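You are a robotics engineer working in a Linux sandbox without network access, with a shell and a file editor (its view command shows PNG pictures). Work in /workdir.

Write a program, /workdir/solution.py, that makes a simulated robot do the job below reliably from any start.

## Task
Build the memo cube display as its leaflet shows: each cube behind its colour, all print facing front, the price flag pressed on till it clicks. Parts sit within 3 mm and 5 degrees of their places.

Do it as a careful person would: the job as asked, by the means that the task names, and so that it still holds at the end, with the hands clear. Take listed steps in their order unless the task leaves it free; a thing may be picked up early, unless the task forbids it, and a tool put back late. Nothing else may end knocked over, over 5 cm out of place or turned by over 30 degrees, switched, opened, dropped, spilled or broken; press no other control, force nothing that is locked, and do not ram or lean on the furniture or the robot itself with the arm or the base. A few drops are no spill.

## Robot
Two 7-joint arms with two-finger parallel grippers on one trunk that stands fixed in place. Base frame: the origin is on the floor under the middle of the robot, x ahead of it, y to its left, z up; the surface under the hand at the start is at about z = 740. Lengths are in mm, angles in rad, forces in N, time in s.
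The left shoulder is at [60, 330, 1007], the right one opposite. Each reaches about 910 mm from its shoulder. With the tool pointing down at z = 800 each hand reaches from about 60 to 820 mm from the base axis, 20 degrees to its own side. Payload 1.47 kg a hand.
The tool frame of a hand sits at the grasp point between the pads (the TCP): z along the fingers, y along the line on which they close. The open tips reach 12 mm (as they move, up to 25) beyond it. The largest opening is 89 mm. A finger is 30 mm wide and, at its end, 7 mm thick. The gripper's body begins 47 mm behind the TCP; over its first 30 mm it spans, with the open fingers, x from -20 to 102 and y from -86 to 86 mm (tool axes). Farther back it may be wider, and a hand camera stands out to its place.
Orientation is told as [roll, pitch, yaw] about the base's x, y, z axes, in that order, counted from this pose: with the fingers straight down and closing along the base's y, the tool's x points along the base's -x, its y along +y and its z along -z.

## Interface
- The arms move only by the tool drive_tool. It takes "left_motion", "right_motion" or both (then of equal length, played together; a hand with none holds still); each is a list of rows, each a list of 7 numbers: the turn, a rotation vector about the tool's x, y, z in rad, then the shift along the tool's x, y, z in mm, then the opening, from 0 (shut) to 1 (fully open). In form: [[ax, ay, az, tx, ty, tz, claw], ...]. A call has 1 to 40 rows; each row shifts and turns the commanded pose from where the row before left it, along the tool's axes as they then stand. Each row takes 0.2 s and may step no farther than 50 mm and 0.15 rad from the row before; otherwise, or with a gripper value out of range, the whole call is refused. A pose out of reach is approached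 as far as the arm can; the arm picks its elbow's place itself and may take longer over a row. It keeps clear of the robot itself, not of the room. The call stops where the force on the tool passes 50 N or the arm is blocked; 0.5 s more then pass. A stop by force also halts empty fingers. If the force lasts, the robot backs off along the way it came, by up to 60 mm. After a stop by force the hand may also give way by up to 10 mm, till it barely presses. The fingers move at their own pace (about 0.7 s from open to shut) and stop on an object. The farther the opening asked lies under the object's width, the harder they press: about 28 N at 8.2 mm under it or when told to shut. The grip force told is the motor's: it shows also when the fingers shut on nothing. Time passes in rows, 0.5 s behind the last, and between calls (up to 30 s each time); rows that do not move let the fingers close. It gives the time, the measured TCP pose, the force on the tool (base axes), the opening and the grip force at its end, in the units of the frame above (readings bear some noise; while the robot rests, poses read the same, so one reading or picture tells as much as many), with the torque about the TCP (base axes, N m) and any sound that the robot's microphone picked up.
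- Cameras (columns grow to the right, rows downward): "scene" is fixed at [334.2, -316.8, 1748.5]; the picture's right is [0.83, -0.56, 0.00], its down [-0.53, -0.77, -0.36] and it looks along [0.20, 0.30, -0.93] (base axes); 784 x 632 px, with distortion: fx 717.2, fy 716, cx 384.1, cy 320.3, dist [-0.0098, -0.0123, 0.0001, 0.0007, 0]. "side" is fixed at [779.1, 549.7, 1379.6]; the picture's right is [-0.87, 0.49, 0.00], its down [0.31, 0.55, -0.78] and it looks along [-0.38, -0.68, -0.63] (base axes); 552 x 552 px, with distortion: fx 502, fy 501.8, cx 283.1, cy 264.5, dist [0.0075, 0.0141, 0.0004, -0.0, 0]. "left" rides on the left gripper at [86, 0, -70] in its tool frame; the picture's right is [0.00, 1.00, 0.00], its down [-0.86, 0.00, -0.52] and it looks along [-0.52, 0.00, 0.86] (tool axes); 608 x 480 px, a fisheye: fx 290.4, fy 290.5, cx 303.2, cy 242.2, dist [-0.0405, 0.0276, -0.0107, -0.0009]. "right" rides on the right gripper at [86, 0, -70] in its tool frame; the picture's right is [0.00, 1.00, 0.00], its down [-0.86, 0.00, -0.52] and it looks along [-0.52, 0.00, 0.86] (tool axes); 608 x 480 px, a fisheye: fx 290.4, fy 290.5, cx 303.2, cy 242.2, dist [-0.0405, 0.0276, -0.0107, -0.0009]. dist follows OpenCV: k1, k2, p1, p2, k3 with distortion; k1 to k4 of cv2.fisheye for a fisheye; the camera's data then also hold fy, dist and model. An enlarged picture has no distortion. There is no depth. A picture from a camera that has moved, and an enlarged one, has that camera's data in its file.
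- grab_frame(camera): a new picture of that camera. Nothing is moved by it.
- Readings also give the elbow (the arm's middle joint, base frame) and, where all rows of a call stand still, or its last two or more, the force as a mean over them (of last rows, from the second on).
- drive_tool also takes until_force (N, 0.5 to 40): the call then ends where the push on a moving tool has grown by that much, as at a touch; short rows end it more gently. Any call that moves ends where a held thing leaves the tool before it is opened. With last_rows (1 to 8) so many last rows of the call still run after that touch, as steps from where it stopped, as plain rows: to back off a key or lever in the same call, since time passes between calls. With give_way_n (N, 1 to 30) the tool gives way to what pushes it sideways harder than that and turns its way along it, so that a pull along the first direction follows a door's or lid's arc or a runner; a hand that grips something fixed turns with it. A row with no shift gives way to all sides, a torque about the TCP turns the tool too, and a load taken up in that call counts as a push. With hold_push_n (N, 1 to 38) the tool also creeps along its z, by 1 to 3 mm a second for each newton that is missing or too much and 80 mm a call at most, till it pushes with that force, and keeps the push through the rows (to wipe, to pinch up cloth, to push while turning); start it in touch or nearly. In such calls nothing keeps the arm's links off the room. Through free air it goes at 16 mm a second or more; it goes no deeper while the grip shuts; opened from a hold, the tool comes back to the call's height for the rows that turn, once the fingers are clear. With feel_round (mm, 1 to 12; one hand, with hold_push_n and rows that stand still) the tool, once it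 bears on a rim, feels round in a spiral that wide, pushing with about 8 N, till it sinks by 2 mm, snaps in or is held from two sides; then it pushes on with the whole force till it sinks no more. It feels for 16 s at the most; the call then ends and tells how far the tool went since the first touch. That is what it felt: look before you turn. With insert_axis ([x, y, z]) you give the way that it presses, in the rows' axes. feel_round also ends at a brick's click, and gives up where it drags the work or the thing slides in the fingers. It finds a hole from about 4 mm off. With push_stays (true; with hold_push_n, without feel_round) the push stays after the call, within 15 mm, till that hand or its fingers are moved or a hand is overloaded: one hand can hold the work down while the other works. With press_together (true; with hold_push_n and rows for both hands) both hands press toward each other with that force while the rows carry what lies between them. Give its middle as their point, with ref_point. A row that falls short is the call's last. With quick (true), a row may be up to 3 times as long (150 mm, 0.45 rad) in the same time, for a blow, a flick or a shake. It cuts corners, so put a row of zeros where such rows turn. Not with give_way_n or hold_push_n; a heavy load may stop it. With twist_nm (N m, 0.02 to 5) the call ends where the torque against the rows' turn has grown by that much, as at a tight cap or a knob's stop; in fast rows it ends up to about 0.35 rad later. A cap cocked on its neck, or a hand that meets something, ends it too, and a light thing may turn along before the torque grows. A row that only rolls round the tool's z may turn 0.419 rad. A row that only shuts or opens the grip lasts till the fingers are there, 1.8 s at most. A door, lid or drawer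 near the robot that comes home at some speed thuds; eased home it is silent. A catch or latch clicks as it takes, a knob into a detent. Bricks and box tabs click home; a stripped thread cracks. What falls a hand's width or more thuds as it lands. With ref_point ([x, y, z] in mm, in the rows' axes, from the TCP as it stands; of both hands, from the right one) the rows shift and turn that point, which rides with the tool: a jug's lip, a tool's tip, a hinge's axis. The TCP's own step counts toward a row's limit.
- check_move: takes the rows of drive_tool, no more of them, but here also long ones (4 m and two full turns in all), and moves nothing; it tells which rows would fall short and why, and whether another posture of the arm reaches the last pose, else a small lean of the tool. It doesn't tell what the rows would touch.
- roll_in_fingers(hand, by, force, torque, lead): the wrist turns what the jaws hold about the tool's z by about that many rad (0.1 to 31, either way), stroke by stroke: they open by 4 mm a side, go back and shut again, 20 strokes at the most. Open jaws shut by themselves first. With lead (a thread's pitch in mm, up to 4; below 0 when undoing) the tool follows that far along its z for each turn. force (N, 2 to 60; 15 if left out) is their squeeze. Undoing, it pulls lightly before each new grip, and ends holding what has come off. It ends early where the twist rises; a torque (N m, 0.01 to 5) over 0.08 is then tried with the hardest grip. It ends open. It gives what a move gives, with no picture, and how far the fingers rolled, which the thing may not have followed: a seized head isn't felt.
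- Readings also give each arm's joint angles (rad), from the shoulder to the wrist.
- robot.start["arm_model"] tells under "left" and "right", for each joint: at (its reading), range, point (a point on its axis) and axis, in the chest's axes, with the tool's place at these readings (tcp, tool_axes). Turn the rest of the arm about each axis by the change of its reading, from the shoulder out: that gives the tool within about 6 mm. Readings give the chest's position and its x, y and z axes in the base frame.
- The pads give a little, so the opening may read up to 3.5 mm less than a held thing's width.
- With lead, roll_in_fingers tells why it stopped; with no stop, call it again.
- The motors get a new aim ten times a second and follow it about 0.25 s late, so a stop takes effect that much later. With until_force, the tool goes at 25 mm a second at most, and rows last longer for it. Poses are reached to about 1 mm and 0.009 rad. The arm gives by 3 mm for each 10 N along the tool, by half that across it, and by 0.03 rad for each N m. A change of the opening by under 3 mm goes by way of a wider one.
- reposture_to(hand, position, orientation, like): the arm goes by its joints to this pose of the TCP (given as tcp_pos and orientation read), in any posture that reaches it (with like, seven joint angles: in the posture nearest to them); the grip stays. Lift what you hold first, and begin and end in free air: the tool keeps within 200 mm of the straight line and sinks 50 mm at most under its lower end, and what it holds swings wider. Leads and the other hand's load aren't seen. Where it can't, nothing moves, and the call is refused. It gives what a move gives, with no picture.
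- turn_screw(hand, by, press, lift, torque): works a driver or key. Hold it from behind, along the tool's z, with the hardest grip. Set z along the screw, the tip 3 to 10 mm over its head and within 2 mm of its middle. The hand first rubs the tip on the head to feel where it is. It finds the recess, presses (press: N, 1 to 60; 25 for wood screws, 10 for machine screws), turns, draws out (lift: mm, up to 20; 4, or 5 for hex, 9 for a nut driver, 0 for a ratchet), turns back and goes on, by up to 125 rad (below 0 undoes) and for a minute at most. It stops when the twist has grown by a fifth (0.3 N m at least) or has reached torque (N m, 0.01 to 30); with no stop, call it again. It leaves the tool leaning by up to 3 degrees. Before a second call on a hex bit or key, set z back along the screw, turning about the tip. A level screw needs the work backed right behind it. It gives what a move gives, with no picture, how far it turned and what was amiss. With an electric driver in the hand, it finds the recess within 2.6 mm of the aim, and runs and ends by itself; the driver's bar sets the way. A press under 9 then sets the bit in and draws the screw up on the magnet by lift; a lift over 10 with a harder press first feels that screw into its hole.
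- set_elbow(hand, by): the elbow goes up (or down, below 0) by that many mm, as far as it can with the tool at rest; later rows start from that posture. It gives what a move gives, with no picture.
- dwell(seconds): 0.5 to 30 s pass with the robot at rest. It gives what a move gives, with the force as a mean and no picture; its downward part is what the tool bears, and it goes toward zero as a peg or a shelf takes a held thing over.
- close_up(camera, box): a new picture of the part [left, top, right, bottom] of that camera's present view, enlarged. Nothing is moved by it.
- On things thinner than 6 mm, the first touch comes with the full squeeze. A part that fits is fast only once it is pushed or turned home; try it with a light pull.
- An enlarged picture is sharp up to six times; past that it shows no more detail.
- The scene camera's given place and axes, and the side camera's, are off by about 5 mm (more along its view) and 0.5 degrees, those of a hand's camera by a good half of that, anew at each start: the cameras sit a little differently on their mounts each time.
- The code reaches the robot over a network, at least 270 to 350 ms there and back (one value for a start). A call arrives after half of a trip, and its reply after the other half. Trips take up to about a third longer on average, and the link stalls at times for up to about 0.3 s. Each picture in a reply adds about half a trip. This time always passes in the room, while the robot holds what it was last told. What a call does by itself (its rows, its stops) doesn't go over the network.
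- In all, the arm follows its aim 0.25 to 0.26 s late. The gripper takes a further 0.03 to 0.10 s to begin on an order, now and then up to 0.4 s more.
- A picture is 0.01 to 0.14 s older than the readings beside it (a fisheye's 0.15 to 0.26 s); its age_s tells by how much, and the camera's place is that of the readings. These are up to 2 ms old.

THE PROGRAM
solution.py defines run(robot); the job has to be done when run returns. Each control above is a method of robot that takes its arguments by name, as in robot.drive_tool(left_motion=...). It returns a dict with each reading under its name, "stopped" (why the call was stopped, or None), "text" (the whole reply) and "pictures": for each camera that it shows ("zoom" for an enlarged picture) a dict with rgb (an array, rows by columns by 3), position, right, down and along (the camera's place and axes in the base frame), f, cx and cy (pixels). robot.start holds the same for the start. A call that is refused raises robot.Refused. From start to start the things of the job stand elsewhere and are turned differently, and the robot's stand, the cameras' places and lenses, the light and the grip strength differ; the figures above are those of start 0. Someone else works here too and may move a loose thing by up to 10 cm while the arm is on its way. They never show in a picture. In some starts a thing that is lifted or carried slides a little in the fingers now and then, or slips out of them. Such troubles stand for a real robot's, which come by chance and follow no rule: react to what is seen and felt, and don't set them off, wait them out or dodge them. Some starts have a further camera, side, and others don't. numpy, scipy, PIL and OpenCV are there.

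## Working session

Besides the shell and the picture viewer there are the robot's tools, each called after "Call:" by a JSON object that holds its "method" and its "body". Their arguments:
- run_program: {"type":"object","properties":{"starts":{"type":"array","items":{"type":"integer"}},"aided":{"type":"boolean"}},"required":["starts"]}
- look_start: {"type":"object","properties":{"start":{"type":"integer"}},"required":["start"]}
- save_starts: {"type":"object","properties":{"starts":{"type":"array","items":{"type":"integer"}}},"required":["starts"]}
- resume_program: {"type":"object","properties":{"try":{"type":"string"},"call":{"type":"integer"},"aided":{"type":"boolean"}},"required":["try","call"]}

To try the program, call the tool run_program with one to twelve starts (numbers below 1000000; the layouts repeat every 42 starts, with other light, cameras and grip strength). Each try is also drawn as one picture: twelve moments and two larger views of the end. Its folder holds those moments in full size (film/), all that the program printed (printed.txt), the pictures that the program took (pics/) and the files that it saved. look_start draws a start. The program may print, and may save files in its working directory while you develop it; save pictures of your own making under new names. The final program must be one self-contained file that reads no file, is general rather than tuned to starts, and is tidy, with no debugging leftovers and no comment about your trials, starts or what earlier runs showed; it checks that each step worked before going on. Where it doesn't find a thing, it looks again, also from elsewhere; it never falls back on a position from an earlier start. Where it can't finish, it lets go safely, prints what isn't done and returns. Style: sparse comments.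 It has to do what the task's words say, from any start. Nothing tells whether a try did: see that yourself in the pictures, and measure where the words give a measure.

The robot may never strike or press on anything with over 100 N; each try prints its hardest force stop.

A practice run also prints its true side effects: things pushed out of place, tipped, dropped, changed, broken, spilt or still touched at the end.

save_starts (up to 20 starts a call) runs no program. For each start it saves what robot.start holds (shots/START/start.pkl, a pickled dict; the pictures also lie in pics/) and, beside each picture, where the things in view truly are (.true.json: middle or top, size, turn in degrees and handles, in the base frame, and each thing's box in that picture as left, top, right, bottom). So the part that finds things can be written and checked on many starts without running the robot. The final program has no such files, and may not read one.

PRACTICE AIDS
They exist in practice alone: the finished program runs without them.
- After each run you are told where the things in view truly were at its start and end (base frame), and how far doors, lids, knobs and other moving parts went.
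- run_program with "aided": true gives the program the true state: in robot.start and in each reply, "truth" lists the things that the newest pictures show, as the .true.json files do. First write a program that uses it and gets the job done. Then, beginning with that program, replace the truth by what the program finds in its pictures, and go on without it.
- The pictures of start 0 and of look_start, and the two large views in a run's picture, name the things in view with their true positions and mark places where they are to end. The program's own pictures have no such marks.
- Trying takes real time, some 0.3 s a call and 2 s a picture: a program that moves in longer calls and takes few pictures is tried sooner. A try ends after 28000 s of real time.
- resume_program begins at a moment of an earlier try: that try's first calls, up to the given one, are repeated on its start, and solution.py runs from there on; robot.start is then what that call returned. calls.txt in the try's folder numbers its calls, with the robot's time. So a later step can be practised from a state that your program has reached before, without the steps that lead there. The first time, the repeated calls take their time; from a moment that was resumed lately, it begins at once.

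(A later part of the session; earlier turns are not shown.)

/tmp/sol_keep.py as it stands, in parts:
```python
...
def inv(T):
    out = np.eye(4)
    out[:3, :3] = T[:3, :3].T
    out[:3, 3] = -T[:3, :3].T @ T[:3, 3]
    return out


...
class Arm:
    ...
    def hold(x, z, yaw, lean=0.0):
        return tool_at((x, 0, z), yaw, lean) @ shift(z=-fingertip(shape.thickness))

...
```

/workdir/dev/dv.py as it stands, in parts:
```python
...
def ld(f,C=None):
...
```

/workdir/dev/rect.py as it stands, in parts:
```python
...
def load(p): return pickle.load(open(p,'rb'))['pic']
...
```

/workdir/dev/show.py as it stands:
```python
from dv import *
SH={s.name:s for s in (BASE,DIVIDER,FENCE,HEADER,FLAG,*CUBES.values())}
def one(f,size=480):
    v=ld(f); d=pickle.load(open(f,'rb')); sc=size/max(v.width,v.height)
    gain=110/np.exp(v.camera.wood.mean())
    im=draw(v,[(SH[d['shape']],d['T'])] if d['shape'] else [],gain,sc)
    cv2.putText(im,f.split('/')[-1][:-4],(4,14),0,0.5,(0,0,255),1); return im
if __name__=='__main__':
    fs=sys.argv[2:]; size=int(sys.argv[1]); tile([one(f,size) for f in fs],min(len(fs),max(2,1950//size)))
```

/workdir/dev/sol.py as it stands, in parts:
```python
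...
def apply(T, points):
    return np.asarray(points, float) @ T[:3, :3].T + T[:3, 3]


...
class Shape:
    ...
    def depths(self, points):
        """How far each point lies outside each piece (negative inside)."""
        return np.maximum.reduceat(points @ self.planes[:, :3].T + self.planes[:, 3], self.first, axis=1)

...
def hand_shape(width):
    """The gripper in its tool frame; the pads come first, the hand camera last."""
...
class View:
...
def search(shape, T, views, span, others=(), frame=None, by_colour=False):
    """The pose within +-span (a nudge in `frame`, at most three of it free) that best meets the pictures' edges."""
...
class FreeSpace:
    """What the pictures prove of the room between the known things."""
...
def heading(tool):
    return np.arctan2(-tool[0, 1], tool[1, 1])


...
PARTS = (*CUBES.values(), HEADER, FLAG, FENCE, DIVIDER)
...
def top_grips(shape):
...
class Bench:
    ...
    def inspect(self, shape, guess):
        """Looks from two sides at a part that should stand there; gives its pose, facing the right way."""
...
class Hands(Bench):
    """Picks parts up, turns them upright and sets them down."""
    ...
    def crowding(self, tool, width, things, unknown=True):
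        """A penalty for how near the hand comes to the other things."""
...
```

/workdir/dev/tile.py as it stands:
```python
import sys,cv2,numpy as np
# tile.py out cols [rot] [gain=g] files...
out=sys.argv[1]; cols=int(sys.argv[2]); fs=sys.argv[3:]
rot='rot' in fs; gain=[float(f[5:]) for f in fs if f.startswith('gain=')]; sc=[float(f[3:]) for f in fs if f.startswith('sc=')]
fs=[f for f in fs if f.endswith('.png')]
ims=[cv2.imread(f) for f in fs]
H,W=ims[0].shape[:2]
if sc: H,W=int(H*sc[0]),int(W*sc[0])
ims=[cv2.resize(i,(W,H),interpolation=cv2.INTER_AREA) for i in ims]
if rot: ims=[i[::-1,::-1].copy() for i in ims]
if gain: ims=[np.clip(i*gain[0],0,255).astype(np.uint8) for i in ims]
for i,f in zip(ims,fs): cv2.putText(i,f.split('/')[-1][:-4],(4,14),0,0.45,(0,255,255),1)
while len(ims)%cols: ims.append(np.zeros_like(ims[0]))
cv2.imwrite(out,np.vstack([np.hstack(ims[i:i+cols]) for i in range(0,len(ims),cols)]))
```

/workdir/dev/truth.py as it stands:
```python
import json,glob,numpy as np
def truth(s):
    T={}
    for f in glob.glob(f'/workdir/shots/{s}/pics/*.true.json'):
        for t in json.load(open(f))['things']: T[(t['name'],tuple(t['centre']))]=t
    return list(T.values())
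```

View /workdir/runs/024_start65/film.png

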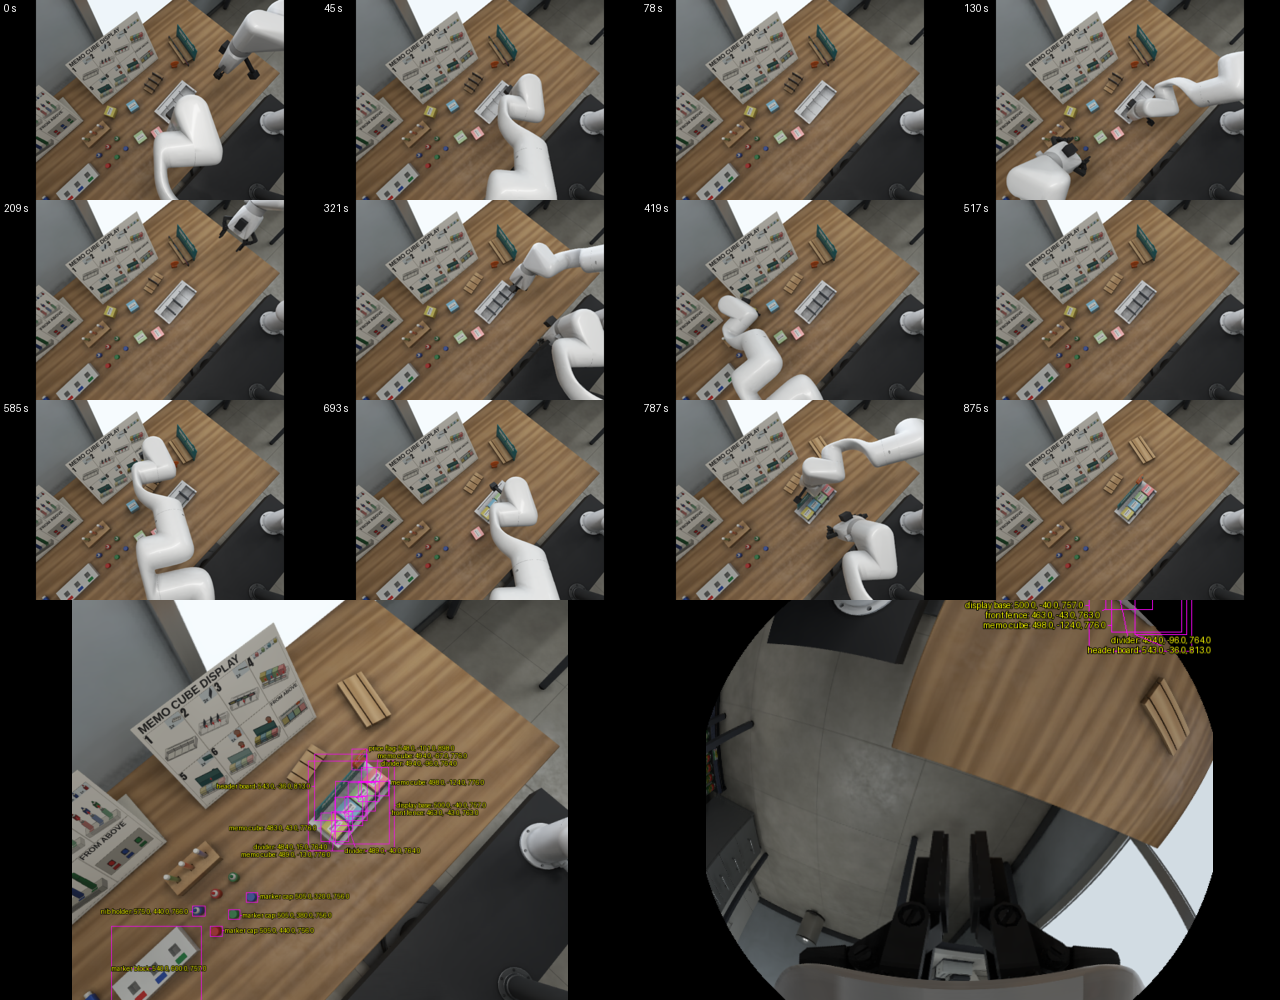

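```bash
cd /workdir && awk -F'[][]' '$2>=270 && $2<=300' runs/024_start65/log.txt | cut -c1-200; sed -n '204,212p' runs/024_start65/calls.txt; ls runs/024_start65/v20*; for s in 82 53; do grep -A14 "hand met" runs/024_start$s/log.txt | grep -E "survey|inspect|options"; done; echo; grep -B22 -A25 "did not go in" runs/024_start64/log.txt | grep -vE "  at |elbow" | cut -c1-190
```

```text
[270] TROUBLE the left hand met something
[273]   at l [ 300.  520. 1080.] -2.66 [ 0.25 -0.78 -0.6   2.22 -0.4   1.59 -2.16]
[273] ==== yellow cube 517
[275] survey scene yellow cube 0.93 0.85 err [-1.1, -0.8, -0.7] 90 tilt 0
[276]   elbow -158 [-0.19 -0.63 -0.34  2.24 -0.19  1.5  -2.4 ]
[277]   at l [711. 134. 945.] -2.35 [ 0.25  0.84  0.08  0.87 -0.06  1.43 -2.35]
[280]   at l [633. 384. 945.] -2.75 [-0.13  0.37  0.04  1.62 -0.01  1.15 -2.76]
[282] facing yellow cube [0.1  0.1  0.09 0.41]
[282] inspect yellow cube 0.81 err [-0.2, 0.6, -0.7] 0 tilt 0
[282]   neighbour blue cube 0.88 err [0.0, -0.7, -0.7] 90 tilt 0
[283] options [((18.9), 'l', [3.0, 0.0, 52.0], (50.6)), ((19.0), 'l', [0.0, 0.0, 51.0], (50.6)), ((19.2), 'l', [3.0, 0.0, 58.0], (50.6))]
[285]   at l [704. 248. 877.] 2.22 [ 0.14  0.81  0.05  1.11 -0.16  1.32  2.27]
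[286] check 0.97 [ 0.86 -0.24  0.48] [ 0.1  -0.32  0.03]
[288]   settle [-0.73 -0.55  0.79] [1.8 0.9 1.4]
[289]   settle [-0.33  0.25 -0.41] [1.8 0.9 1.4]
[291] check 0.79 [ 0.17 -0.35 -0.09] [ 0.   -0.12 -0.12]
[292] grip 50.8 27.8 [0.5 0.5 0.9] [0.59 0.09 0.19] [-0.01 -0.11  0.08]
[293] carry 880
[294]   at l [484.  39. 860.] 2.35 [ 0.43  0.35  0.23  1.9  -0.22  1.01  2.44]
[295] base left 0.94 0.89 [ 0.19 -0.18 -0.34] [ 0.04 -0.03  0.08]
[296] in hand 0.89 [-0.16  0.43 -0.44] [-0.19  0.73 -0.03] err [0.1, -0.7, -0.8] -0 tilt 0
[297]   settle [ 0.24 -0.99  0.24] [0.3 0.6 2.1]
[298]   settle [-0.35 -0.09  0.89] [-1.7  0.4  2.1]
[299]   settle [-0.75 -0.19 -0.01] [-1.7  0.4  2.1]
204 366.0 s drive_tool
205 366.3 s close_up
206 369.5 s drive_tool
207 370.7 s drive_tool
208 371.7 s drive_tool
209 375.0 s drive_tool
210 377.0 s drive_tool
211 378.0 s drive_tool
212 386.2 s drive_tool
runs/024_start65/v201_074_inspect.pkl
runs/024_start65/v201_075_inspect.pkl
runs/024_start65/v205_076_check.pkl
[311] survey scene blue cube 0.89 0.87 err [-1.0, -0.3, -0.1] 90 tilt 0
[319] inspect blue cube 0.77 err [-0.1, -0.3, -0.0] -1 tilt 0
[320] options [((0.6), 'r', [0.0, 0.0, 51.0], (50.6)), ((0.6), 'r', [0.0, 0.0, 51.0], (50.6)), ((1.5), 'r', [0.0, 0.0, 57.0], (50.6))]
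[253] survey scene blue cube 0.89 0.9 err [-0.0, -0.6, 0.0] 180 tilt 0
[260] inspect blue cube 0.91 err [-0.3, -0.2, -0.1] -0 tilt 0
[261] options [((0.6), 'r', [0.0, 0.0, 51.0], (50.6)), ((0.7), 'r', [0.0, 0.0, 51.0], (50.6)), ((1.5), 'r', [0.0, 0.0, 57.0], (50.6))]

[299]   settle [-1.61 -0.05  0.51] [ 0.8 -4.4 -2. ]
[300]   settle [-1.61 -0.05  0.31] [ 0.8 -4.4 -2. ]
[303] check 0.92 [-0.31  0.13 -0.19] [ 0.01 -0.06  0.18]
[304] grip 50.7 28.0 [0.8 1.3 0.6] [0.53 0.27 0.49] [ 0.23 -0.17  0.17]
[305] carry 880
[307] base left 0.96 0.94 [-0.22 -0.12  0.25] [-0.01  0.05 -0.04]
[308] in hand 0.99 [ 0.29 -0.3  -0.03] [-0.14 -1.22 -0.1 ] err [-0.4, -1.5, -0.2] 0 tilt 1
[309]   settle [ 1.18 -1.69  1.02] [5.1 6.  1.4]
[310]   settle [ 0.78 -0.03  0.1 ] [-1.7 -0.   1.6]
[312]   peck (0, 0) [[-2.3, 1.5, 25.5], [-2.3, 1.6, 25.4]] False [ 0.36  0.2  -0.2 ] [ 0.    0.01 -0.03]
[314]   peck (0, 0) [[-2.5, 0.8, 23.1], [-2.5, 0.9, 23.2]] True [-0.   0.   1.2] [0.02 0.03 0.01]
[316]   peck (0.8, 0) [[-2.6, 0.7, 23.3], [-2.6, 1.0, 23.2]] True [-1.37 -2.06 -0.4 ] [-0.09  0.01 -0.  ]
[318]   peck (-0.8, 0) [[-1.5, 0.8, 23.0], [-1.5, 1.0, 22.9]] True [ 0.72  0.11 -1.7 ] [-0.04 -0.01  0.01]
[320]   peck (0, 0.8) [[-2.5, 1.4, 23.9], [-2.5, 2.3, 23.8]] True [ 0.04 -0.64  0.  ] [ 0.03 -0.06  0.  ]
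[322]   peck (0, -0.8) [[-2.9, 0.0, 23.2], [-2.9, -0.6, 23.3]] True [ 0.01  1.63 -0.  ] [-0.08  0.02  0.01]
[324]   peck (1.6, 0) [[-3.3, 1.5, 23.8], [-3.3, 1.7, 23.7]] True [-0.08 -0.35 -0.9 ] [-0.04 -0.03  0.01]
[326]   peck (-1.6, 0) [[-2.9, -1.0, 23.1], [-2.9, -0.8, 23.1]] True [ 0.25 -0.72 -0.3 ] [-0.05  0.02  0.03]
[328]   peck (0.8, 1) [[-1.9, 1.2, 23.9], [-1.9, 2.4, 23.8]] True [ 1.34 -0.13  0.  ] [ 0.06 -0.01  0.01]
[330]   peck (-0.8, -1) [[-3.1, -0.3, 23.3], [-3.1, -1.1, 23.3]] True [ 0.02  0.42 -0.4 ] [-0.05  0.07 -0.01]
[332]   peck (-0.8, 1) [[-2.6, -0.5, 23.1], [-2.6, 0.6, 23.1]] True [ 0.45  0.54 -0.5 ] [-0.06  0.02 -0.03]
[334]   peck (0.8, -1) [[-3.8, 2.0, 24.0], [-3.8, 1.1, 23.9]] True [ 0.12 -0.43  0.8 ] [ 0.06 -0.03 -0.01]
[334] TROUBLE the yellow cube did not go in
[334] carry 815
[336] base left 0.97 0.95 [ 0.05  0.27 -0.08] [0.01 0.02 0.01]
[337] in hand 0.99 [-0.05  0.37 -0.58] [-0.03 -0.03  0.26] err [-0.1, -1.4, -0.7] -0 tilt 1
[338]   settle [4.61 2.   1.2 ] [ 1.5  4.8 -0.9]
[339]   settle [ 0.21  0.1  -1.1 ] [ 1.5  4.8 -0.9]
[340]   settle [-0.79 -0.44 -0.95] [-6.  -0.5  8.3]
[343]   peck (0, 0) [[0.7, 1.1, 25.2], [0.7, 1.2, 25.3]] False [-0.57 -0.12 -0.8 ] [-0.01  0.04 -0.01]
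[345]   peck (0, 0) [[0.5, 0.4, 17.2], [0.5, 0.5, 17.3]] False [-0.51 -0.33 -1.3 ] [-0.05  0.02 -0.02]
[347]   peck (0, 0) [[-0.2, 0.5, -0.4], [-0.2, 0.5, -0.6]] True [ 0.17 -0.79  0.8 ] [-0.03 -0.03  0.03]
[350] base left 0.98 0.94 [-0.04 -0.29 -0.13] [-0.02  0.02 -0.02]
[350] placed 0.93 [-0.7   0.21 -1.46] [-0.12  0.3   0.16] err [0.1, -1.7, -1.3] -0 tilt 0
[350] ==== blue cube 748
[356] facing blue cube [0.11 0.1  0.47 0.11]
[356] inspect blue cube 0.94 err [-0.6, -0.3, -0.4] 0 tilt 0
[357] options [((0.7), 'l', [0.0, 0.0, 51.0], (50.6)), ((0.8), 'l', [0.0, 0.0, 51.0], (50.6)), ((1.5), 'l', [0.0, 0.0, 57.0], (50.6))]
[359] check 0.97 [ 1.04  0.58 -0.01] [ 0.1  -0.18 -0.04]
[361]   settle [-0.67 -0.19 -2.8 ] [5.4 0.6 0.5]
[362]   settle [-0.09  0.25 -0.5 ] [-2.6 -3.6  0.4]
[364] check 0.93 [ 0.12 -0.03  0.21] [-0.05 -0.65  0.04]
[365] grip 50.8 28.4 [-0.2 -0.2  0.3] [-0.34  1.7  -0.73] [0.23 0.23 0.03]
[366] carry 815
```

```bash
cd /workdir && python3 dev/show.py 520 runs/024_start65/v201*.pkl runs/024_start65/v205*.pkl; ls runs/024_start65/pics | grep -E "^2[0-3]" | head -40
```

```text
204_zoom.json
204_zoom.png
205_zoom.json
205_zoom.png
206_zoom.json
206_zoom.png
216_zoom.json
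216_zoom.png
217_zoom.json
217_zoom.png
218_zoom.json
218_zoom.png
225_zoom.json
225_zoom.png
226_zoom.json
226_zoom.png
230_left.json
230_left.png
231_zoom.json
231_zoom.png
233_left.json
233_left.png
234_zoom.json
234_zoom.png
235_scene.json
235_scene.png
238_zoom.json
238_zoom.png
```

```bash
cd /workdir && python3 dev/tile.py out/a.png 3 runs/024_start65/pics/{230_left,233_left,231_zoom,234_zoom,238_zoom}.png runs/024_start65/pics/235_scene.png; cat runs/024_start65/pics/230_left.json | head -30 | tr -d '\n '
```

```text
{"position":[634.0,95.0,1017.2],"right":[-0.4547,0.8907,0.0006],"down":[0.7608,0.3881,0.5202],"along":[0.4631,0.2369,-0.8541],"f":290.4,"cx":303.2,"cy":242.2,"fy":290.5,"dist":[-0.0405,0.0276,-0.0107,-0.0009],"model":"fisheye","age_s":0.199}
```

View /workdir/out/a.png

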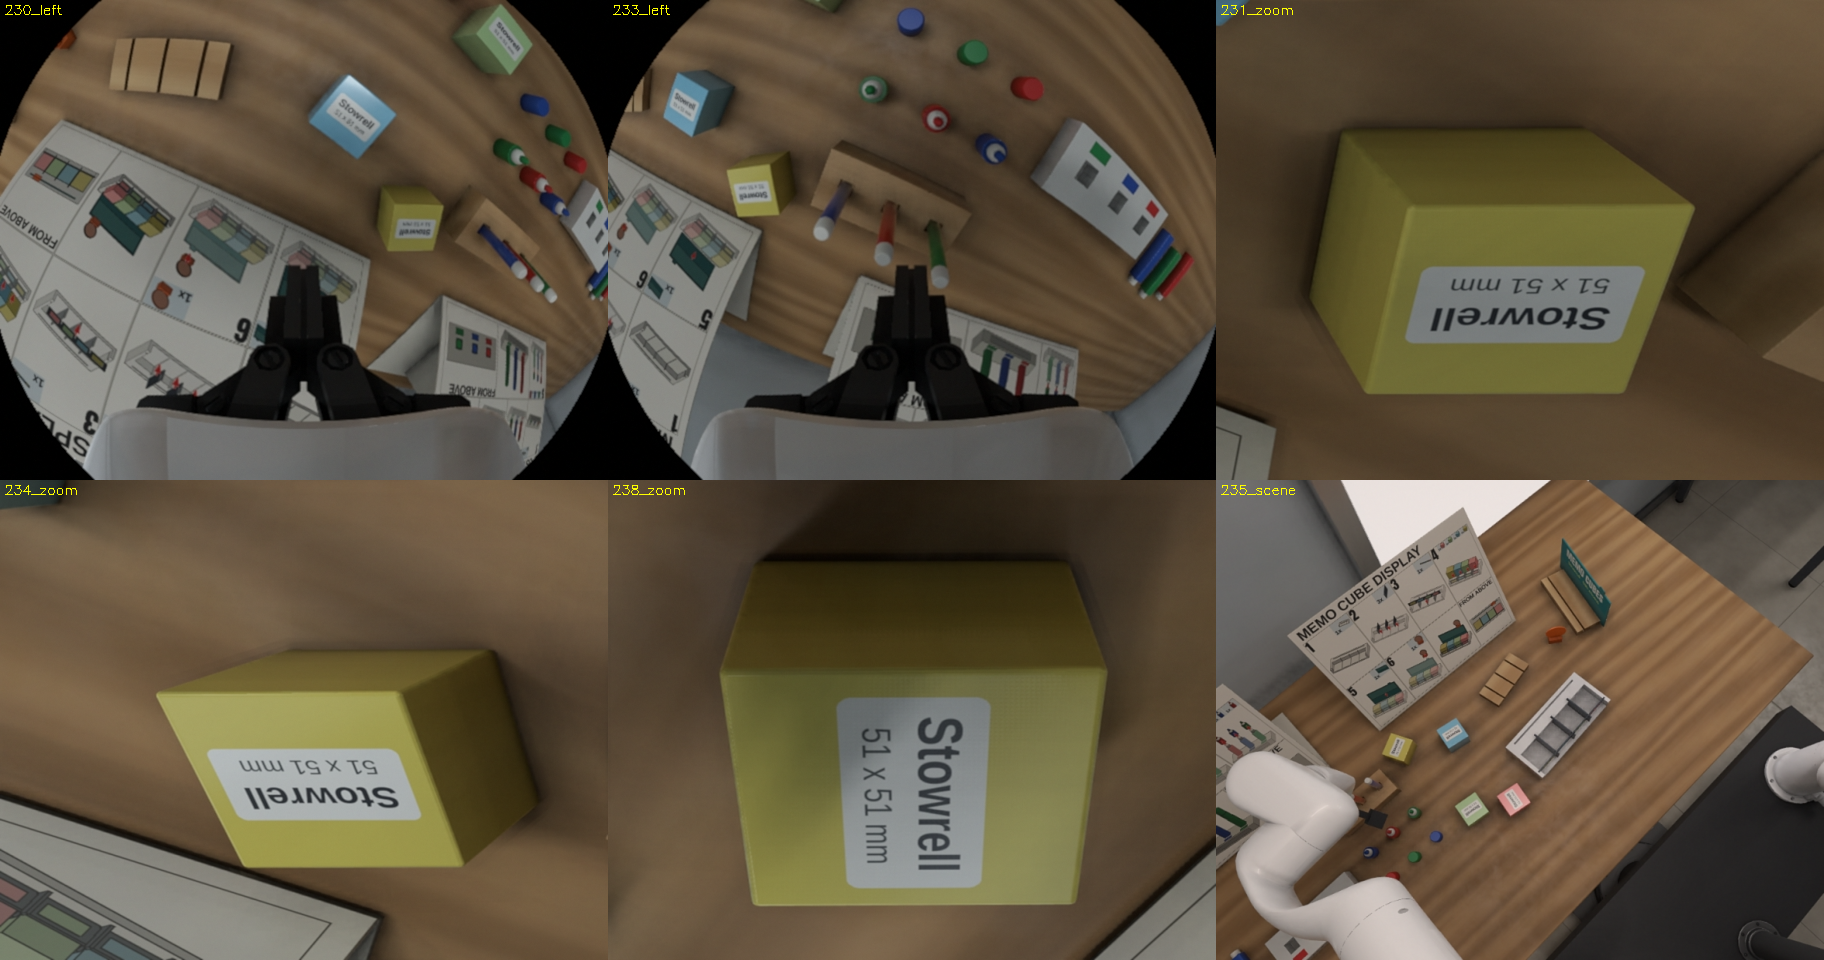

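```bash
cd /workdir && cat > dev/t14.py <<'E'
import glob,re,collections
rows=[]
for f in sorted(glob.glob('/workdir/runs/0[12][0-9]_start*/log.txt')):
    run=f.split('/')[-2]
    if int(run[:3])<16: continue
    name=None;cost=None;st=True
    for l in open(f):
        if m:=re.search(r'==== (.*) \d+',l): name=m[1]
        if 'hunted' in l: st=False
        if 'inspect' in l: st=True
        if m:=re.search(r"options \[\(\(?([\d.]+)\)?, '(.)', (\[.*?\])",l): cost=float(m[1]); g=m[3]
        if cost is not None and st and re.search(r'\] grip |met something|touched',l):
            k='grip' if '] grip' in l else 'touch' if 'touched' in l else 'MET'
            if cost>6 or k!='grip': rows.append((name,cost,k,run,g))
            if k!='touch': cost=None
for r in sorted(rows,key=lambda r:(r[0].split()[-1],r[1])): 
    if 'fence' not in r[0] or r[1]>12 or r[2]!='grip': print(*r)
E
python3 dev/t14.py
```

```text
blue cube 0.6 MET 024_start53 [0.0, 0.0, 51.0]
blue cube 0.6 MET 024_start82 [0.0, 0.0, 51.0]
yellow cube 6.1 grip 024_start55 [-0.0, -3.0, 52.0]
blue cube 6.4 grip 020_start40 [-3.0, 0.0, 58.0]
blue cube 6.6 grip 024_start73 [-7.0, 0.0, 53.0]
green cube 7.4 grip 019_start24 [-7.0, 0.0, 53.0]
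yellow cube 7.4 grip 019_start37 [-3.0, 0.0, 52.0]
green cube 7.8 grip 020_start24 [-7.0, 0.0, 53.0]
blue cube 8.7 grip 017_start2 [7.0, -0.0, 53.0]
yellow cube 8.7 grip 024_start78 [7.0, -0.0, 53.0]
blue cube 9.7 grip 017_start1 [-3.0, 0.0, 52.0]
yellow cube 10.8 grip 020_start16 [-0.0, -7.0, 53.0]
yellow cube 11.5 grip 017_start1 [0.0, 0.0, 51.0]
blue cube 11.8 grip 020_start4 [-7.0, 0.0, 53.0]
yellow cube 12.4 grip 024_start85 [0.0, 0.0, 51.0]
blue cube 12.6 grip 019_start4 [-0.0, -7.0, 53.0]
blue cube 15.3 grip 024_start85 [-3.0, 0.0, 52.0]
yellow cube 16.7 MET 024_start65 [-3.0, 0.0, 52.0]
yellow cube 17.0 MET 024_start65 [-3.0, 0.0, 52.0]
yellow cube 17.6 MET 024_start65 [-3.0, 0.0, 52.0]
yellow cube 18.2 MET 024_start65 [-3.0, 0.0, 52.0]
yellow cube 18.9 grip 024_start65 [3.0, 0.0, 52.0]
blue cube 20.6 grip 021_start32 [-7.0, 0.0, 53.0]
yellow cube 28.0 grip 019_start23 [-0.0, -7.0, 53.0]
yellow cube 49.4 grip 019_start6 [7.0, 0.0, 64.0]
blue cube 60.0 grip 022_start1 [-0.0, -7.0, 53.0]
blue cube 70.2 grip 020_start40 [-0.0, -7.0, 53.0]
divider 6.1 grip 024_start78 [4.0, -0.0, 41.0]
divider 6.2 grip 021_start27 [4.0, -0.0, 41.0]
divider 6.6 grip 024_start78 [4.0, -0.0, 41.0]
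divider 6.7 grip 019_start40 [7.0, -0.0, 43.0]
divider 6.8 grip 020_start40 [7.0, -0.0, 43.0]
divider 8.3 grip 020_start24 [7.0, -0.0, 43.0]
divider 8.5 grip 024_start78 [4.0, -0.0, 41.0]
divider 8.7 grip 022_start35 [7.0, -0.0, 43.0]
divider 8.9 grip 022_start39 [7.0, -0.0, 43.0]
divider 9.0 grip 021_start27 [11.0, -0.0, 44.0]
divider 9.0 grip 022_start27 [11.0, -0.0, 44.0]
divider 9.0 grip 022_start39 [11.0, -0.0, 44.0]
divider 9.2 grip 024_start65 [7.0, -0.0, 43.0]
divider 9.3 grip 019_start23 [7.0, -0.0, 43.0]
divider 9.8 grip 024_start65 [7.0, -0.0, 43.0]
divider 10.3 grip 019_start24 [7.0, -0.0, 43.0]
divider 10.5 grip 019_start23 [11.0, -0.0, 44.0]
divider 11.2 grip 020_start24 [7.0, -0.0, 43.0]
divider 11.4 grip 019_start24 [7.0, -0.0, 43.0]
divider 15.7 grip 020_start4 [11.0, -0.0, 44.0]
divider 16.6 grip 020_start21 [11.0, -0.0, 44.0]
divider 16.9 grip 019_start4 [11.0, -0.0, 44.0]
fence 13.3 grip 017_start38 [-111.0, 0.0, 37.0]
fence 13.9 grip 022_start1 [-111.0, 0.0, 37.0]
fence 14.0 grip 020_start18 [-114.0, 0.0, 37.0]
fence 17.1 grip 017_start0 [121.0, -0.0, 35.0]
fence 19.3 grip 024_start85 [-111.0, 0.0, 37.0]
fence 20.4 grip 017_start5 [121.0, 0.0, 35.0]
fence 21.2 grip 019_start14 [111.0, -0.0, 37.0]
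fence 24.1 grip 021_start27 [-111.0, 0.0, 37.0]
fence 24.1 grip 022_start27 [-114.0, 0.0, 37.0]
fence 34.8 grip 024_start64 [114.0, 0.0, 37.0]
fence 44.1 grip 020_start21 [111.0, 0.0, 37.0]
fence 58.6 grip 017_start2 [111.0, -0.0, 38.0]
fence 65.6 grip 024_start78 [114.0, 0.0, 37.0]
fence 73.1 MET 017_start2 [101.0, -0.0, 38.0]
fence 79.8 grip 022_start39 [114.0, 0.0, 37.0]
fence 84.9 grip 024_start86 [114.0, -0.0, 37.0]
fence 123.2 grip 022_start3 [114.0, 0.0, 37.0]
fence 142.3 grip 020_start26 [114.0, 0.0, 37.0]
flag 0.0 MET 020_start21 [0.0, 0.0, 45.0]
flag 0.0 touch 022_start3 [0.0, 0.0, 45.0]
flag 8.8 grip 021_start0 [7.0, -0.0, 49.0]
flag 9.0 grip 019_start37 [11.0, -0.0, 50.0]
flag 9.8 grip 024_start79 [11.0, -0.0, 50.0]
```

```bash
cd /workdir/dev && cat show.py xlib.py | head -90
```

```text
from dv import *
SH={s.name:s for s in (BASE,DIVIDER,FENCE,HEADER,FLAG,*CUBES.values())}
def one(f,size=480):
    v=ld(f); d=pickle.load(open(f,'rb')); sc=size/max(v.width,v.height)
    gain=110/np.exp(v.camera.wood.mean())
    im=draw(v,[(SH[d['shape']],d['T'])] if d['shape'] else [],gain,sc)
    cv2.putText(im,f.split('/')[-1][:-4],(4,14),0,0.5,(0,0,255),1); return im
if __name__=='__main__':
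    fs=sys.argv[2:]; size=int(sys.argv[1]); tile([one(f,size) for f in fs],min(len(fs),max(2,1950//size)))
import numpy as np, cv2, pickle, time
from scipy.spatial.transform import Rotation as Rot
R0 = np.diag([-1.0, 1.0, -1.0])
def rot(roll=0, pitch=0, yaw=0):
    return Rot.from_euler('xyz', [roll, pitch, yaw]).as_matrix() @ R0
def rz(a): return Rot.from_euler('z', a).as_matrix()
class X:
    def __init__(s, robot):
        s.r = robot; s.last = dict(robot.start); s.n = 0
        s.claw = {h: s.last[h+'_width']/89 for h in ('left','right')}
    def upd(s, res):
        s.last.update({k:v for k,v in res.items()}); return res
    def pose(s, h):
        return np.array(s.last[h+'_tcp_pos'],float), rot(*s.last[h+'_orientation'])
    def rows(s, p0, R0_, p1, R1, claw, step=45, astep=0.14):
        rv = Rot.from_matrix(R0_.T @ R1).as_rotvec()
        n = max(1, int(np.ceil(max(np.linalg.norm(p1-p0)/step, np.linalg.norm(rv)/astep))))
        out = []; R = R0_
        for i in range(n):
            out.append([*(rv/n), *(R.T @ (p1-p0)/n), claw]); R = R @ Rot.from_rotvec(rv/n).as_matrix()
        return [[float(v) for v in r] for r in out]
    def go(s, h, p, R=None, claw=None, step=45, astep=0.14, **kw):
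        p0, Ra = s.pose(h)
        if R is None: R = Ra
        if claw is not None: s.claw[h] = claw
        rows = s.rows(p0, Ra, np.array(p,float), R, min(1,s.claw[h]), step, astep)
        for i in range(0,len(rows),40):
            res = s.upd(s.r.drive_tool(**{h+'_motion': rows[i:i+40]}, **kw))
        q, Rq = s.pose(h)
        print(h,'go',np.round(p,1),'got',q,'aerr %.3f'%np.linalg.norm(Rot.from_matrix(R.T@Rq).as_rotvec()),res['stopped'],'t',res['time_s'],'F',res[h+'_ft_force'],'w',res[h+'_width'],'J',res[h+'_joint angles'])
        return res
    def snap(s, cam, name, box=None):
        res = s.r.grab_frame(camera=cam) if box is None else s.r.close_up(camera=cam, box=[int(b) for b in box])
        pic = res['pictures'][cam if box is None else 'zoom']
        pickle.dump({'pic':pic,'res':{k:v for k,v in res.items() if k!='pictures'}}, open(name+'.pkl','wb'))
        cv2.imwrite(name+'.png', pic['rgb'][:,:,::-1])
        return res
def project(pic, P):
    P = np.atleast_2d(np.array(P,float)) - pic['position']
    c = np.stack([P@pic['right'], P@pic['down'], P@pic['along']], -1)
    xy = c[:,:2]/c[:,2:3]
    r = np.linalg.norm(xy,axis=1,keepdims=True)
    if pic.get('model')=='fisheye':
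        th = np.arctan2(np.linalg.norm(c[:,:2],axis=1,keepdims=True), c[:,2:3]); k = pic['dist']
        td = th*(1+k[0]*th**2+k[1]*th**4+k[2]*th**6+k[3]*th**8)
        xy = c[:,:2]/np.maximum(np.linalg.norm(c[:,:2],axis=1,keepdims=True),1e-9)*td
    elif pic.get('model')=='radial':
        k1,k2,p1,p2,k3 = pic['dist']; x,y = xy[:,:1],xy[:,1:]; r2=r*r
        d = 1+k1*r2+k2*r2**2+k3*r2**3
        xy = np.hstack([x*d+2*p1*x*y+p2*(r2+2*x*x), y*d+p1*(r2+2*y*y)+2*p2*x*y])
    return xy*[pic['f'],pic.get('fy',pic['f'])]+[pic['cx'],pic['cy']]
def campic(x, h):
    p,R = x.pose(h)
    d = dict(x.r.start['pictures'][h])
    d['position'] = p+R@np.array([86,0,-70.]); d['right']=R[:,1]; d['down']=R@np.array([-.8549,0,-.5188]); d['along']=R@np.array([-.5188,0,.8549])
    return d
def zoom_at(x, cam, name, P, half):
    pic = campic(x,cam) if cam in('left','right') else x.r.start['pictures'][cam]
    u,v = project(pic,P)[0]; H,W = pic['rgb'].shape[:2]
    hw = half*W/H
    u = min(max(u,hw),W-hw); v = min(max(v,half),H-half)
    return x.snap(cam,name,[u-hw,v-half,u+hw,v+half])
def lookat(x, h, P, yaw, elev, dist, roll=0):
    # camera looks at P from dist, along a direction with this yaw, elev below the level
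    a = np.array([np.cos(yaw)*np.cos(elev), np.sin(yaw)*np.cos(elev), -np.sin(elev)])
    R = rot(0, -(np.radians(58.75)-elev), yaw)
    c = np.array(P)-a*dist
    return x.go(h, c-R@np.array([86,0,-70.]), R)
```

```bash
cd /workdir/dev && cat dv.py | head -20 && cat > t15.py <<'E'
# t15 RUN CALL: the cube grips after the inspection at that call, with their crowding and the gap to the true cartridge
from dv import *
import glob,json,re
run,call=sys.argv[1],int(sys.argv[2]); d0=f'/workdir/runs/{run}/'
fs=sorted(glob.glob(d0+f'v{call:03d}*inspect.pkl')); D=pickle.load(open(fs[0],'rb')); z=[ld(f) for f in fs]
sc=ld(glob.glob(d0+'v*_scene.pkl')[0])
def pic(f):
    p=json.load(open(f[:-4]+'.json')); p['rgb']=cv2.imread(f)[:,:,::-1].copy(); return p
pics=sorted(glob.glob(d0+'pics/*.png'),key=lambda f:int(f.split('/')[-1].split('_')[0]))
k=[i for i,f in enumerate(pics) if 'zoom' in f and np.array_equal(pic(f)['rgb'],z[1].rgb)][0]
wides=[]
for f,zz in zip((pics[k-3],pics[k-1]),z):
    v=View(pic(f),zz.camera); v.stated[:3,3]=zz.stated[:3,3]; v.blockers=zz.blockers; wides.append(v)
f=[f for f in pics[k:] if 'scene' in f][0]; v=View(pic(f),sc.camera); wides.append(v)
shape={s.name:s for s in PARTS}[D['shape']]; T=D['T']
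H=Hands.__new__(Hands); H.space=FreeSpace(wides,[(shape,T)])
cart=np.array([[*map(float,sys.argv[3:5]),zz] for zz in range(780,867,2)])
for g in top_grips(shape):
    tool=T@g.hold; h=hand_shape(61)
    gap=h.depths(apply(inv(tool),cart)).min()-6
    if g.cost<4: print(round(g.cost,1),'direct' if abs(g.hold[1,1])>.9 else 'relay ',g.hold[:3,3].round(),'head',round(heading(tool),2),'crowd',round(H.crowding(tool,60.6,[]),1),'gap',round(gap,1))
E
python3 t15.py 024_start65 201 665 335
```

```text
import pickle,sys,json,glob,time
from sol import *
from truth import truth
np.set_printoptions(precision=2,suppress=True,linewidth=170)
def cams(s):
    d=pickle.load(open(f'/workdir/shots/{s}/start.pkl','rb'))
    return {k:Camera(k,p) for k,p in d['pictures'].items()}
def tp(s,name):
    return [pose((*t['centre'][:2], t['foot_top_z'][0]), (0, 0, np.radians(t['yaw']))) for t in truth(s) if t['name']==name]
def lv(f,cam): return View(pickle.load(open(f,'rb'))['pic'],cam)
def draw(view,things,gain=1.3,sc=1):
    im=np.clip(view.rgb[:,:,::-1]*gain,0,255).astype(np.uint8)
    im=cv2.resize(im,None,fx=sc,fy=sc,interpolation=cv2.INTER_CUBIC if sc>1 else cv2.INTER_AREA)
    for s,T in things:
        o=Outline(view,s,T,[t for t in things if t[1] is not T])
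        for p in o.pixels: cv2.circle(im,tuple(np.round(((p+.5)*sc-.5)*8).astype(int)),6,(0,255,0),-1,cv2.LINE_AA,3)
    return im
def tile(ims,cols,out='out/a.png'):
    H=max(i.shape[0] for i in ims);W=max(i.shape[1] for i in ims)
    ims=[np.pad(i,((0,H-i.shape[0]),(0,W-i.shape[1]),(0,0))) for i in ims]
0.0 direct [ 0.  0. 51.] head -1.1 crowd 18.2 gap -15.0
1.5 direct [ 0.  0. 57.] head -1.1 crowd 16.7 gap -14.9
2.8 direct [ 0.  0. 62.] head -1.1 crowd 18.3 gap -12.1
3.0 direct [ 3.  0. 52.] head -1.1 crowd 15.8 gap -3.4
3.0 direct [-3.  0. 52.] head -1.1 crowd 13.4 gap -15.1
0.0 relay  [ 0.  0. 51.] head 0.47 crowd 36.6 gap 8.0
1.5 relay  [ 0.  0. 57.] head 0.47 crowd 38.4 gap 8.1
2.8 relay  [ 0.  0. 62.] head 0.47 crowd 39.3 gap 8.1
3.0 relay  [ 0.  3. 52.] head 0.47 crowd 43.4 gap 8.0
3.0 relay  [-0. -3. 52.] head 0.47 crowd 22.9 gap 8.0
0.0 direct [ 0.  0. 51.] head 2.04 crowd 118.2 gap 39.4
1.5 direct [ 0.  0. 57.] head 2.04 crowd 121.5 gap 39.4
2.8 direct [ 0.  0. 62.] head 2.04 crowd 124.5 gap 39.5
3.0 direct [-3.  0. 52.] head 2.04 crowd 71.9 gap 24.2
3.0 direct [ 3. -0. 52.] head 2.04 crowd 143.6 gap 47.7
0.0 relay  [ 0.  0. 51.] head -2.67 crowd 32.2 gap 8.0
1.5 relay  [ 0.  0. 57.] head -2.67 crowd 34.2 gap 8.1
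2.8 relay  [ 0.  0. 62.] head -2.67 crowd 34.8 gap 8.1
3.0 relay  [ 0. -3. 52.] head -2.67 crowd 15.5 gap 8.0
3.0 relay  [-0.  3. 52.] head -2.67 crowd 45.3 gap 8.0
```

```bash
cd /workdir && cat > dev/t16.py <<'E'
import glob,re,collections,sys,numpy as np
st=collections.defaultdict(list); er=collections.defaultdict(list)
for f in sorted(glob.glob(f'/workdir/runs/{sys.argv[1]}_start*/log.txt')):
    name=None;n=0;first=True
    for l in open(f):
        if m:=re.search(r'==== (.*) \d+',l): name=m[1].split()[-1]
        if 'in hand' in l: 
            if n: st[name].append(n)
            n=0;first=True
        if m:=re.search(r'peck \((.*?)\) (\[\[.*?\]\])',l):
            n+=1
            if first: er[name].append(np.mean(eval(m[2]),0)[:2]); first=False
        if re.search('placed|lean|TROUBLE',l) and n: st[name].append(n); n=0
for k,v in st.items(): print(k,sorted(collections.Counter(v).items()),'first err',np.mean(er[k],0).round(2),np.std(er[k],0).round(2))
E
python3 dev/t16.py '02[04]'; grep -B16 -A22 "rests on a wall" runs/024_start78/log.txt | grep -vE "  at |elbow" | cut -c1-190; grep -h "^\[[0-9]*\] base " runs/02[04]*/log.txt | awk '{print int($4*20)/20}' | sort -n | uniq -c
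```

```text
divider [(3, 62), (4, 4), (5, 3), (7, 2)] first err [ 1.44 -0.  ] [0.66 0.56]
fence [(2, 23), (4, 3), (6, 1)] first err [-0.05  0.05] [0.54 0.7 ]
cube [(3, 91), (4, 1), (5, 2), (8, 1), (9, 1), (12, 1)] first err [ 0.03 -0.02] [0.7  0.65]
header [(3, 19), (4, 1), (5, 3)] first err [2.2 0. ] [0.76 0.68]
flag [(1, 19), (2, 1), (3, 2), (6, 1), (11, 3)] first err [-0.06  0.02] [0.64 0.89]
[179] post 1.3 [652. 247. 996.] -2.36 37
[182] base right 0.95 0.96 [0.01 0.43 0.74] [-0.    0.05 -0.14]
[183] base left 0.93 0.91 [-0.13  0.39 -0.15] [ 0.04 -0.02  0.17]
[184] in hand 0.62 [ 0.25 -0.58 -0.48] [-0.05 -0.13  0.06] err [0.4, -0.2, 1.3] 0 tilt 1
[184] facing fence [0.2  0.07]
[185]   settle [1.1  3.14 2.62] [10.2 -3.2 -5.5]
[186]   settle [1.07 1.34 0.68] [ 3.1  2.4 -5.1]
[187]   settle [-0.41  0.25  0.98] [3.1 2.4 3.9]
[190]   peck (0, 0) [[-0.5, 1.4, 21.7], [-0.7, 0.4, 29.4]] False [-0.9   0.47  2.3 ] [0.01 0.36 0.  ]
[192]   peck (0, 0) [[0.4, 1.0, 14.6], [0.4, 0.2, 17.1]] False [-0.62 -0.92  0.1 ] [-0.03  0.1   0.  ]
[193] base right 0.98 0.99 [-0.04  0.13 -0.13] [-0.03 -0.08 -0.04]
[194] base left 0.94 0.93 [-0.13  0.17 -0.22] [0.07 0.06 0.18]
[195] in hand 0.5 [-0.83  0.24  5.23] [ 0.05  2.47 -0.02] err [0.4, -0.3, 1.4] -0 tilt 2
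[195] ends [[-113.3, 1.1, 25.0], [112.6, 0.3, 17.4]]
[195] TROUBLE the fence rests on a wall
[195] carry 815
[197] base right 0.97 0.98 [-0.13 -0.11  0.23] [-0.02  0.01 -0.07]
[198] base left 0.92 0.92 [ 0.01  0.34 -0.2 ] [0.07 0.06 0.19]
[199] in hand 0.62 [-0.15  0.18 -0.29] [-0.05  0.09 -0.12] err [-0.4, -0.0, 0.4] 0 tilt 1
[199] facing fence [0.2  0.06]
[200]   settle [0.59 3.83 2.79] [ 3.   1.2 -4.8]
[201]   settle [1.39 0.43 1.39] [ 3.   1.2 -4.8]
[202]   settle [-1.01 -0.2   0.99] [3.  1.2 3.2]
[205]   peck (0, 0) [[0.2, 0.5, 17.9], [-0.1, 0.0, 28.6]] False [ 0.33 -0.39 -0.1 ] [-0.01 -0.03 -0.  ]
[207]   peck (0, 0) [[-0.8, 0.2, 12.9], [-0.8, -0.2, 17.3]] False [-0.84  0.55  0.3 ] [-0.05  0.02  0.03]
[208] base right 0.99 0.99 [ 0.16 -0.19  0.05] [-0.05 -0.02  0.01]
[209] base left 0.94 0.92 [-0.2   0.45 -0.34] [0.1  0.07 0.19]
[210] in hand 0.5 [ 0.43 -0.22  0.18] [-0.03 -0.42  0.12] err [0.1, -0.2, 0.8] -0 tilt 1
[210] ends [[-113.5, -0.1, 12.2], [112.4, -0.1, 18.2]]
[214] press -2.0 [0.1 0.3 0.8]
[216] base right 0.99 0.98 [-0.07  0.08 -0.36] [-0.01  0.05  0.03]
[217] base left 0.91 0.9 [0.02 0.13 0.  ] [0.08 0.01 0.18]
[217] placed 0.59 [-0.64 -0.18 -0.36] [ 0.08  0.05 -0.06] err [0.1, -0.4, -0.1] -0 tilt 0
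[217] ==== yellow cube 399
      2 0.55
      6 0.6
      5 0.65
     20 0.7
     33 0.75
     58 0.8
    148 0.85
    292 0.9
    285 0.95
      2 1
```

```bash
cd /workdir && grep -B6 -A14 "not where" runs/024_start64/log.txt | grep -vE "  at |elbow" | cut -c1-190; grep -A8 "not where" runs/024_start76/log.txt | grep -vE "  at |elbow" | cut -c1-190;  grep -H "^\[[0-9]*\] base " runs/02[04]*/log.txt | awk '$4<0.7' | cut -c1-120; python3 dev/show.py 600 runs/024_start76/v362*.pkl $(ls runs/024_start64/v$(grep -B8 "not where" runs/024_start64/log.txt | grep "\] base " | tail -1 | sed 's/^\[\([0-9]*\).*/\1/')*base.pkl)
```

```text
[472] base right 0.59 0.72 [ 0.12 -0.72 -0.14] [ 0.01  0.   -0.28]
[477] spot base 0.85 err [-0.5, -1.0, 2.0] -0 tilt 0
[477] TROUBLE the base is not where it was
[477] carry 880
[478] post 1.8 [ 261.  337. 1025.] -1.05 33
[481] base right 0.62 0.92 [ 0.3   0.04 -0.21] [0.01 0.02 0.05]
[482] base left 0.94 0.94 [-0.31  0.5   0.34] [ 0.08  0.03 -0.04]
[482] in hand 0.63 [-1.43 -0.    0.18] [-0.    0.19  0.  ] err [0.2, -0.1, -0.4] -0 tilt 0
[483]   settle [-0.84  0.53 -0.68] [ 1.4 -1.9  0.2]
[484]   settle [0.16 1.03 0.42] [ 1.4 -1.9  0.2]
[485]   settle [0.76 0.13 0.32] [ 1.4 -1.9  0.2]
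[488]   peck (0, 0) [[2.5, 0.3, 18.7], [2.4, 0.0, 26.0]] False [-0.28  0.15  0.  ] [0.01 0.01 0.02]
[490]   peck (0, 0) [[-0.0, 1.0, 12.2], [-0.1, 0.7, 19.5]] False [-0.41  0.3   0.1 ] [-0.02 -0.01 -0.  ]
[492]   peck (0, 0) [[0.2, 0.5, 0.3], [0.2, 0.5, 0.0]] True [-0.03 -0.71  0.3 ] [-0.02 -0.01 -0.03]
[366] TROUBLE the base is not where it was
[366] carry 818
[368] post 1.3 [ 506.  237. 1027.] -1.57 36
[370] base right 0.6 0.69 [ 0.21 -0.06 -0.21] [-0.    0.01  0.  ]
[371] base left 0.84 0.92 [-0.1  -0.37  0.32] [ 0.    0.1  -0.11]
[371] in hand 0.86 [0.77 0.   0.24] [ 0.   -0.15 -0.  ] err [0.4, -0.1, -0.4] -0 tilt 0
runs/020_start20/log.txt:[350] base right 0.67 0.78 [-0.11 -0.04  0.08] [-0.01  0.02 -0.11]
runs/020_start21/log.txt:[344] base right 0.69 0.61 [-0.14 -0.49 -0.39] [0.   0.03 0.18]
runs/020_start6/log.txt:[378] base right 0.69 0.85 [ 0.01 -0.11  0.19] [-0.01  0.02 -0.09]
runs/020_start8/log.txt:[392] base right 0.63 0.75 [-0.55  0.29 -0.22] [-0.01  0.   -0.05]
runs/024_start53/log.txt:[379] base right 0.64 0.62 [ 0.83  0.58 -0.05] [ 0.01  0.04 -0.34]
runs/024_start53/log.txt:[397] base right 0.67 0.73 [-0.3   0.17  0.3 ] [0.01 0.05 0.12]
runs/024_start53/log.txt:[420] base right 0.67 0.83 [0.19 0.25 0.05] [ 0.02  0.02 -0.03]
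runs/024_start64/log.txt:[472] base right 0.59 0.72 [ 0.12 -0.72 -0.14] [ 0.01  0.   -0.28]
runs/024_start64/log.txt:[481] base right 0.62 0.92 [ 0.3   0.04 -0.21] [0.01 0.02 0.05]
runs/024_start76/log.txt:[362] base right 0.59 0.62 [-0.79 -0.55 -0.04] [0. 0. 0.]
runs/024_start76/log.txt:[370] base right 0.6 0.69 [ 0.21 -0.06 -0.21] [-0.    0.01  0.  ]
runs/024_start78/log.txt:[387] base right 0.64 0.84 [-0.28  0.35  0.24] [-0.01  0.03 -0.02]
runs/024_start86/log.txt:[390] base right 0.62 0.48 [-0.36  0.45 -0.21] [-0.   -0.01 -0.16]
```

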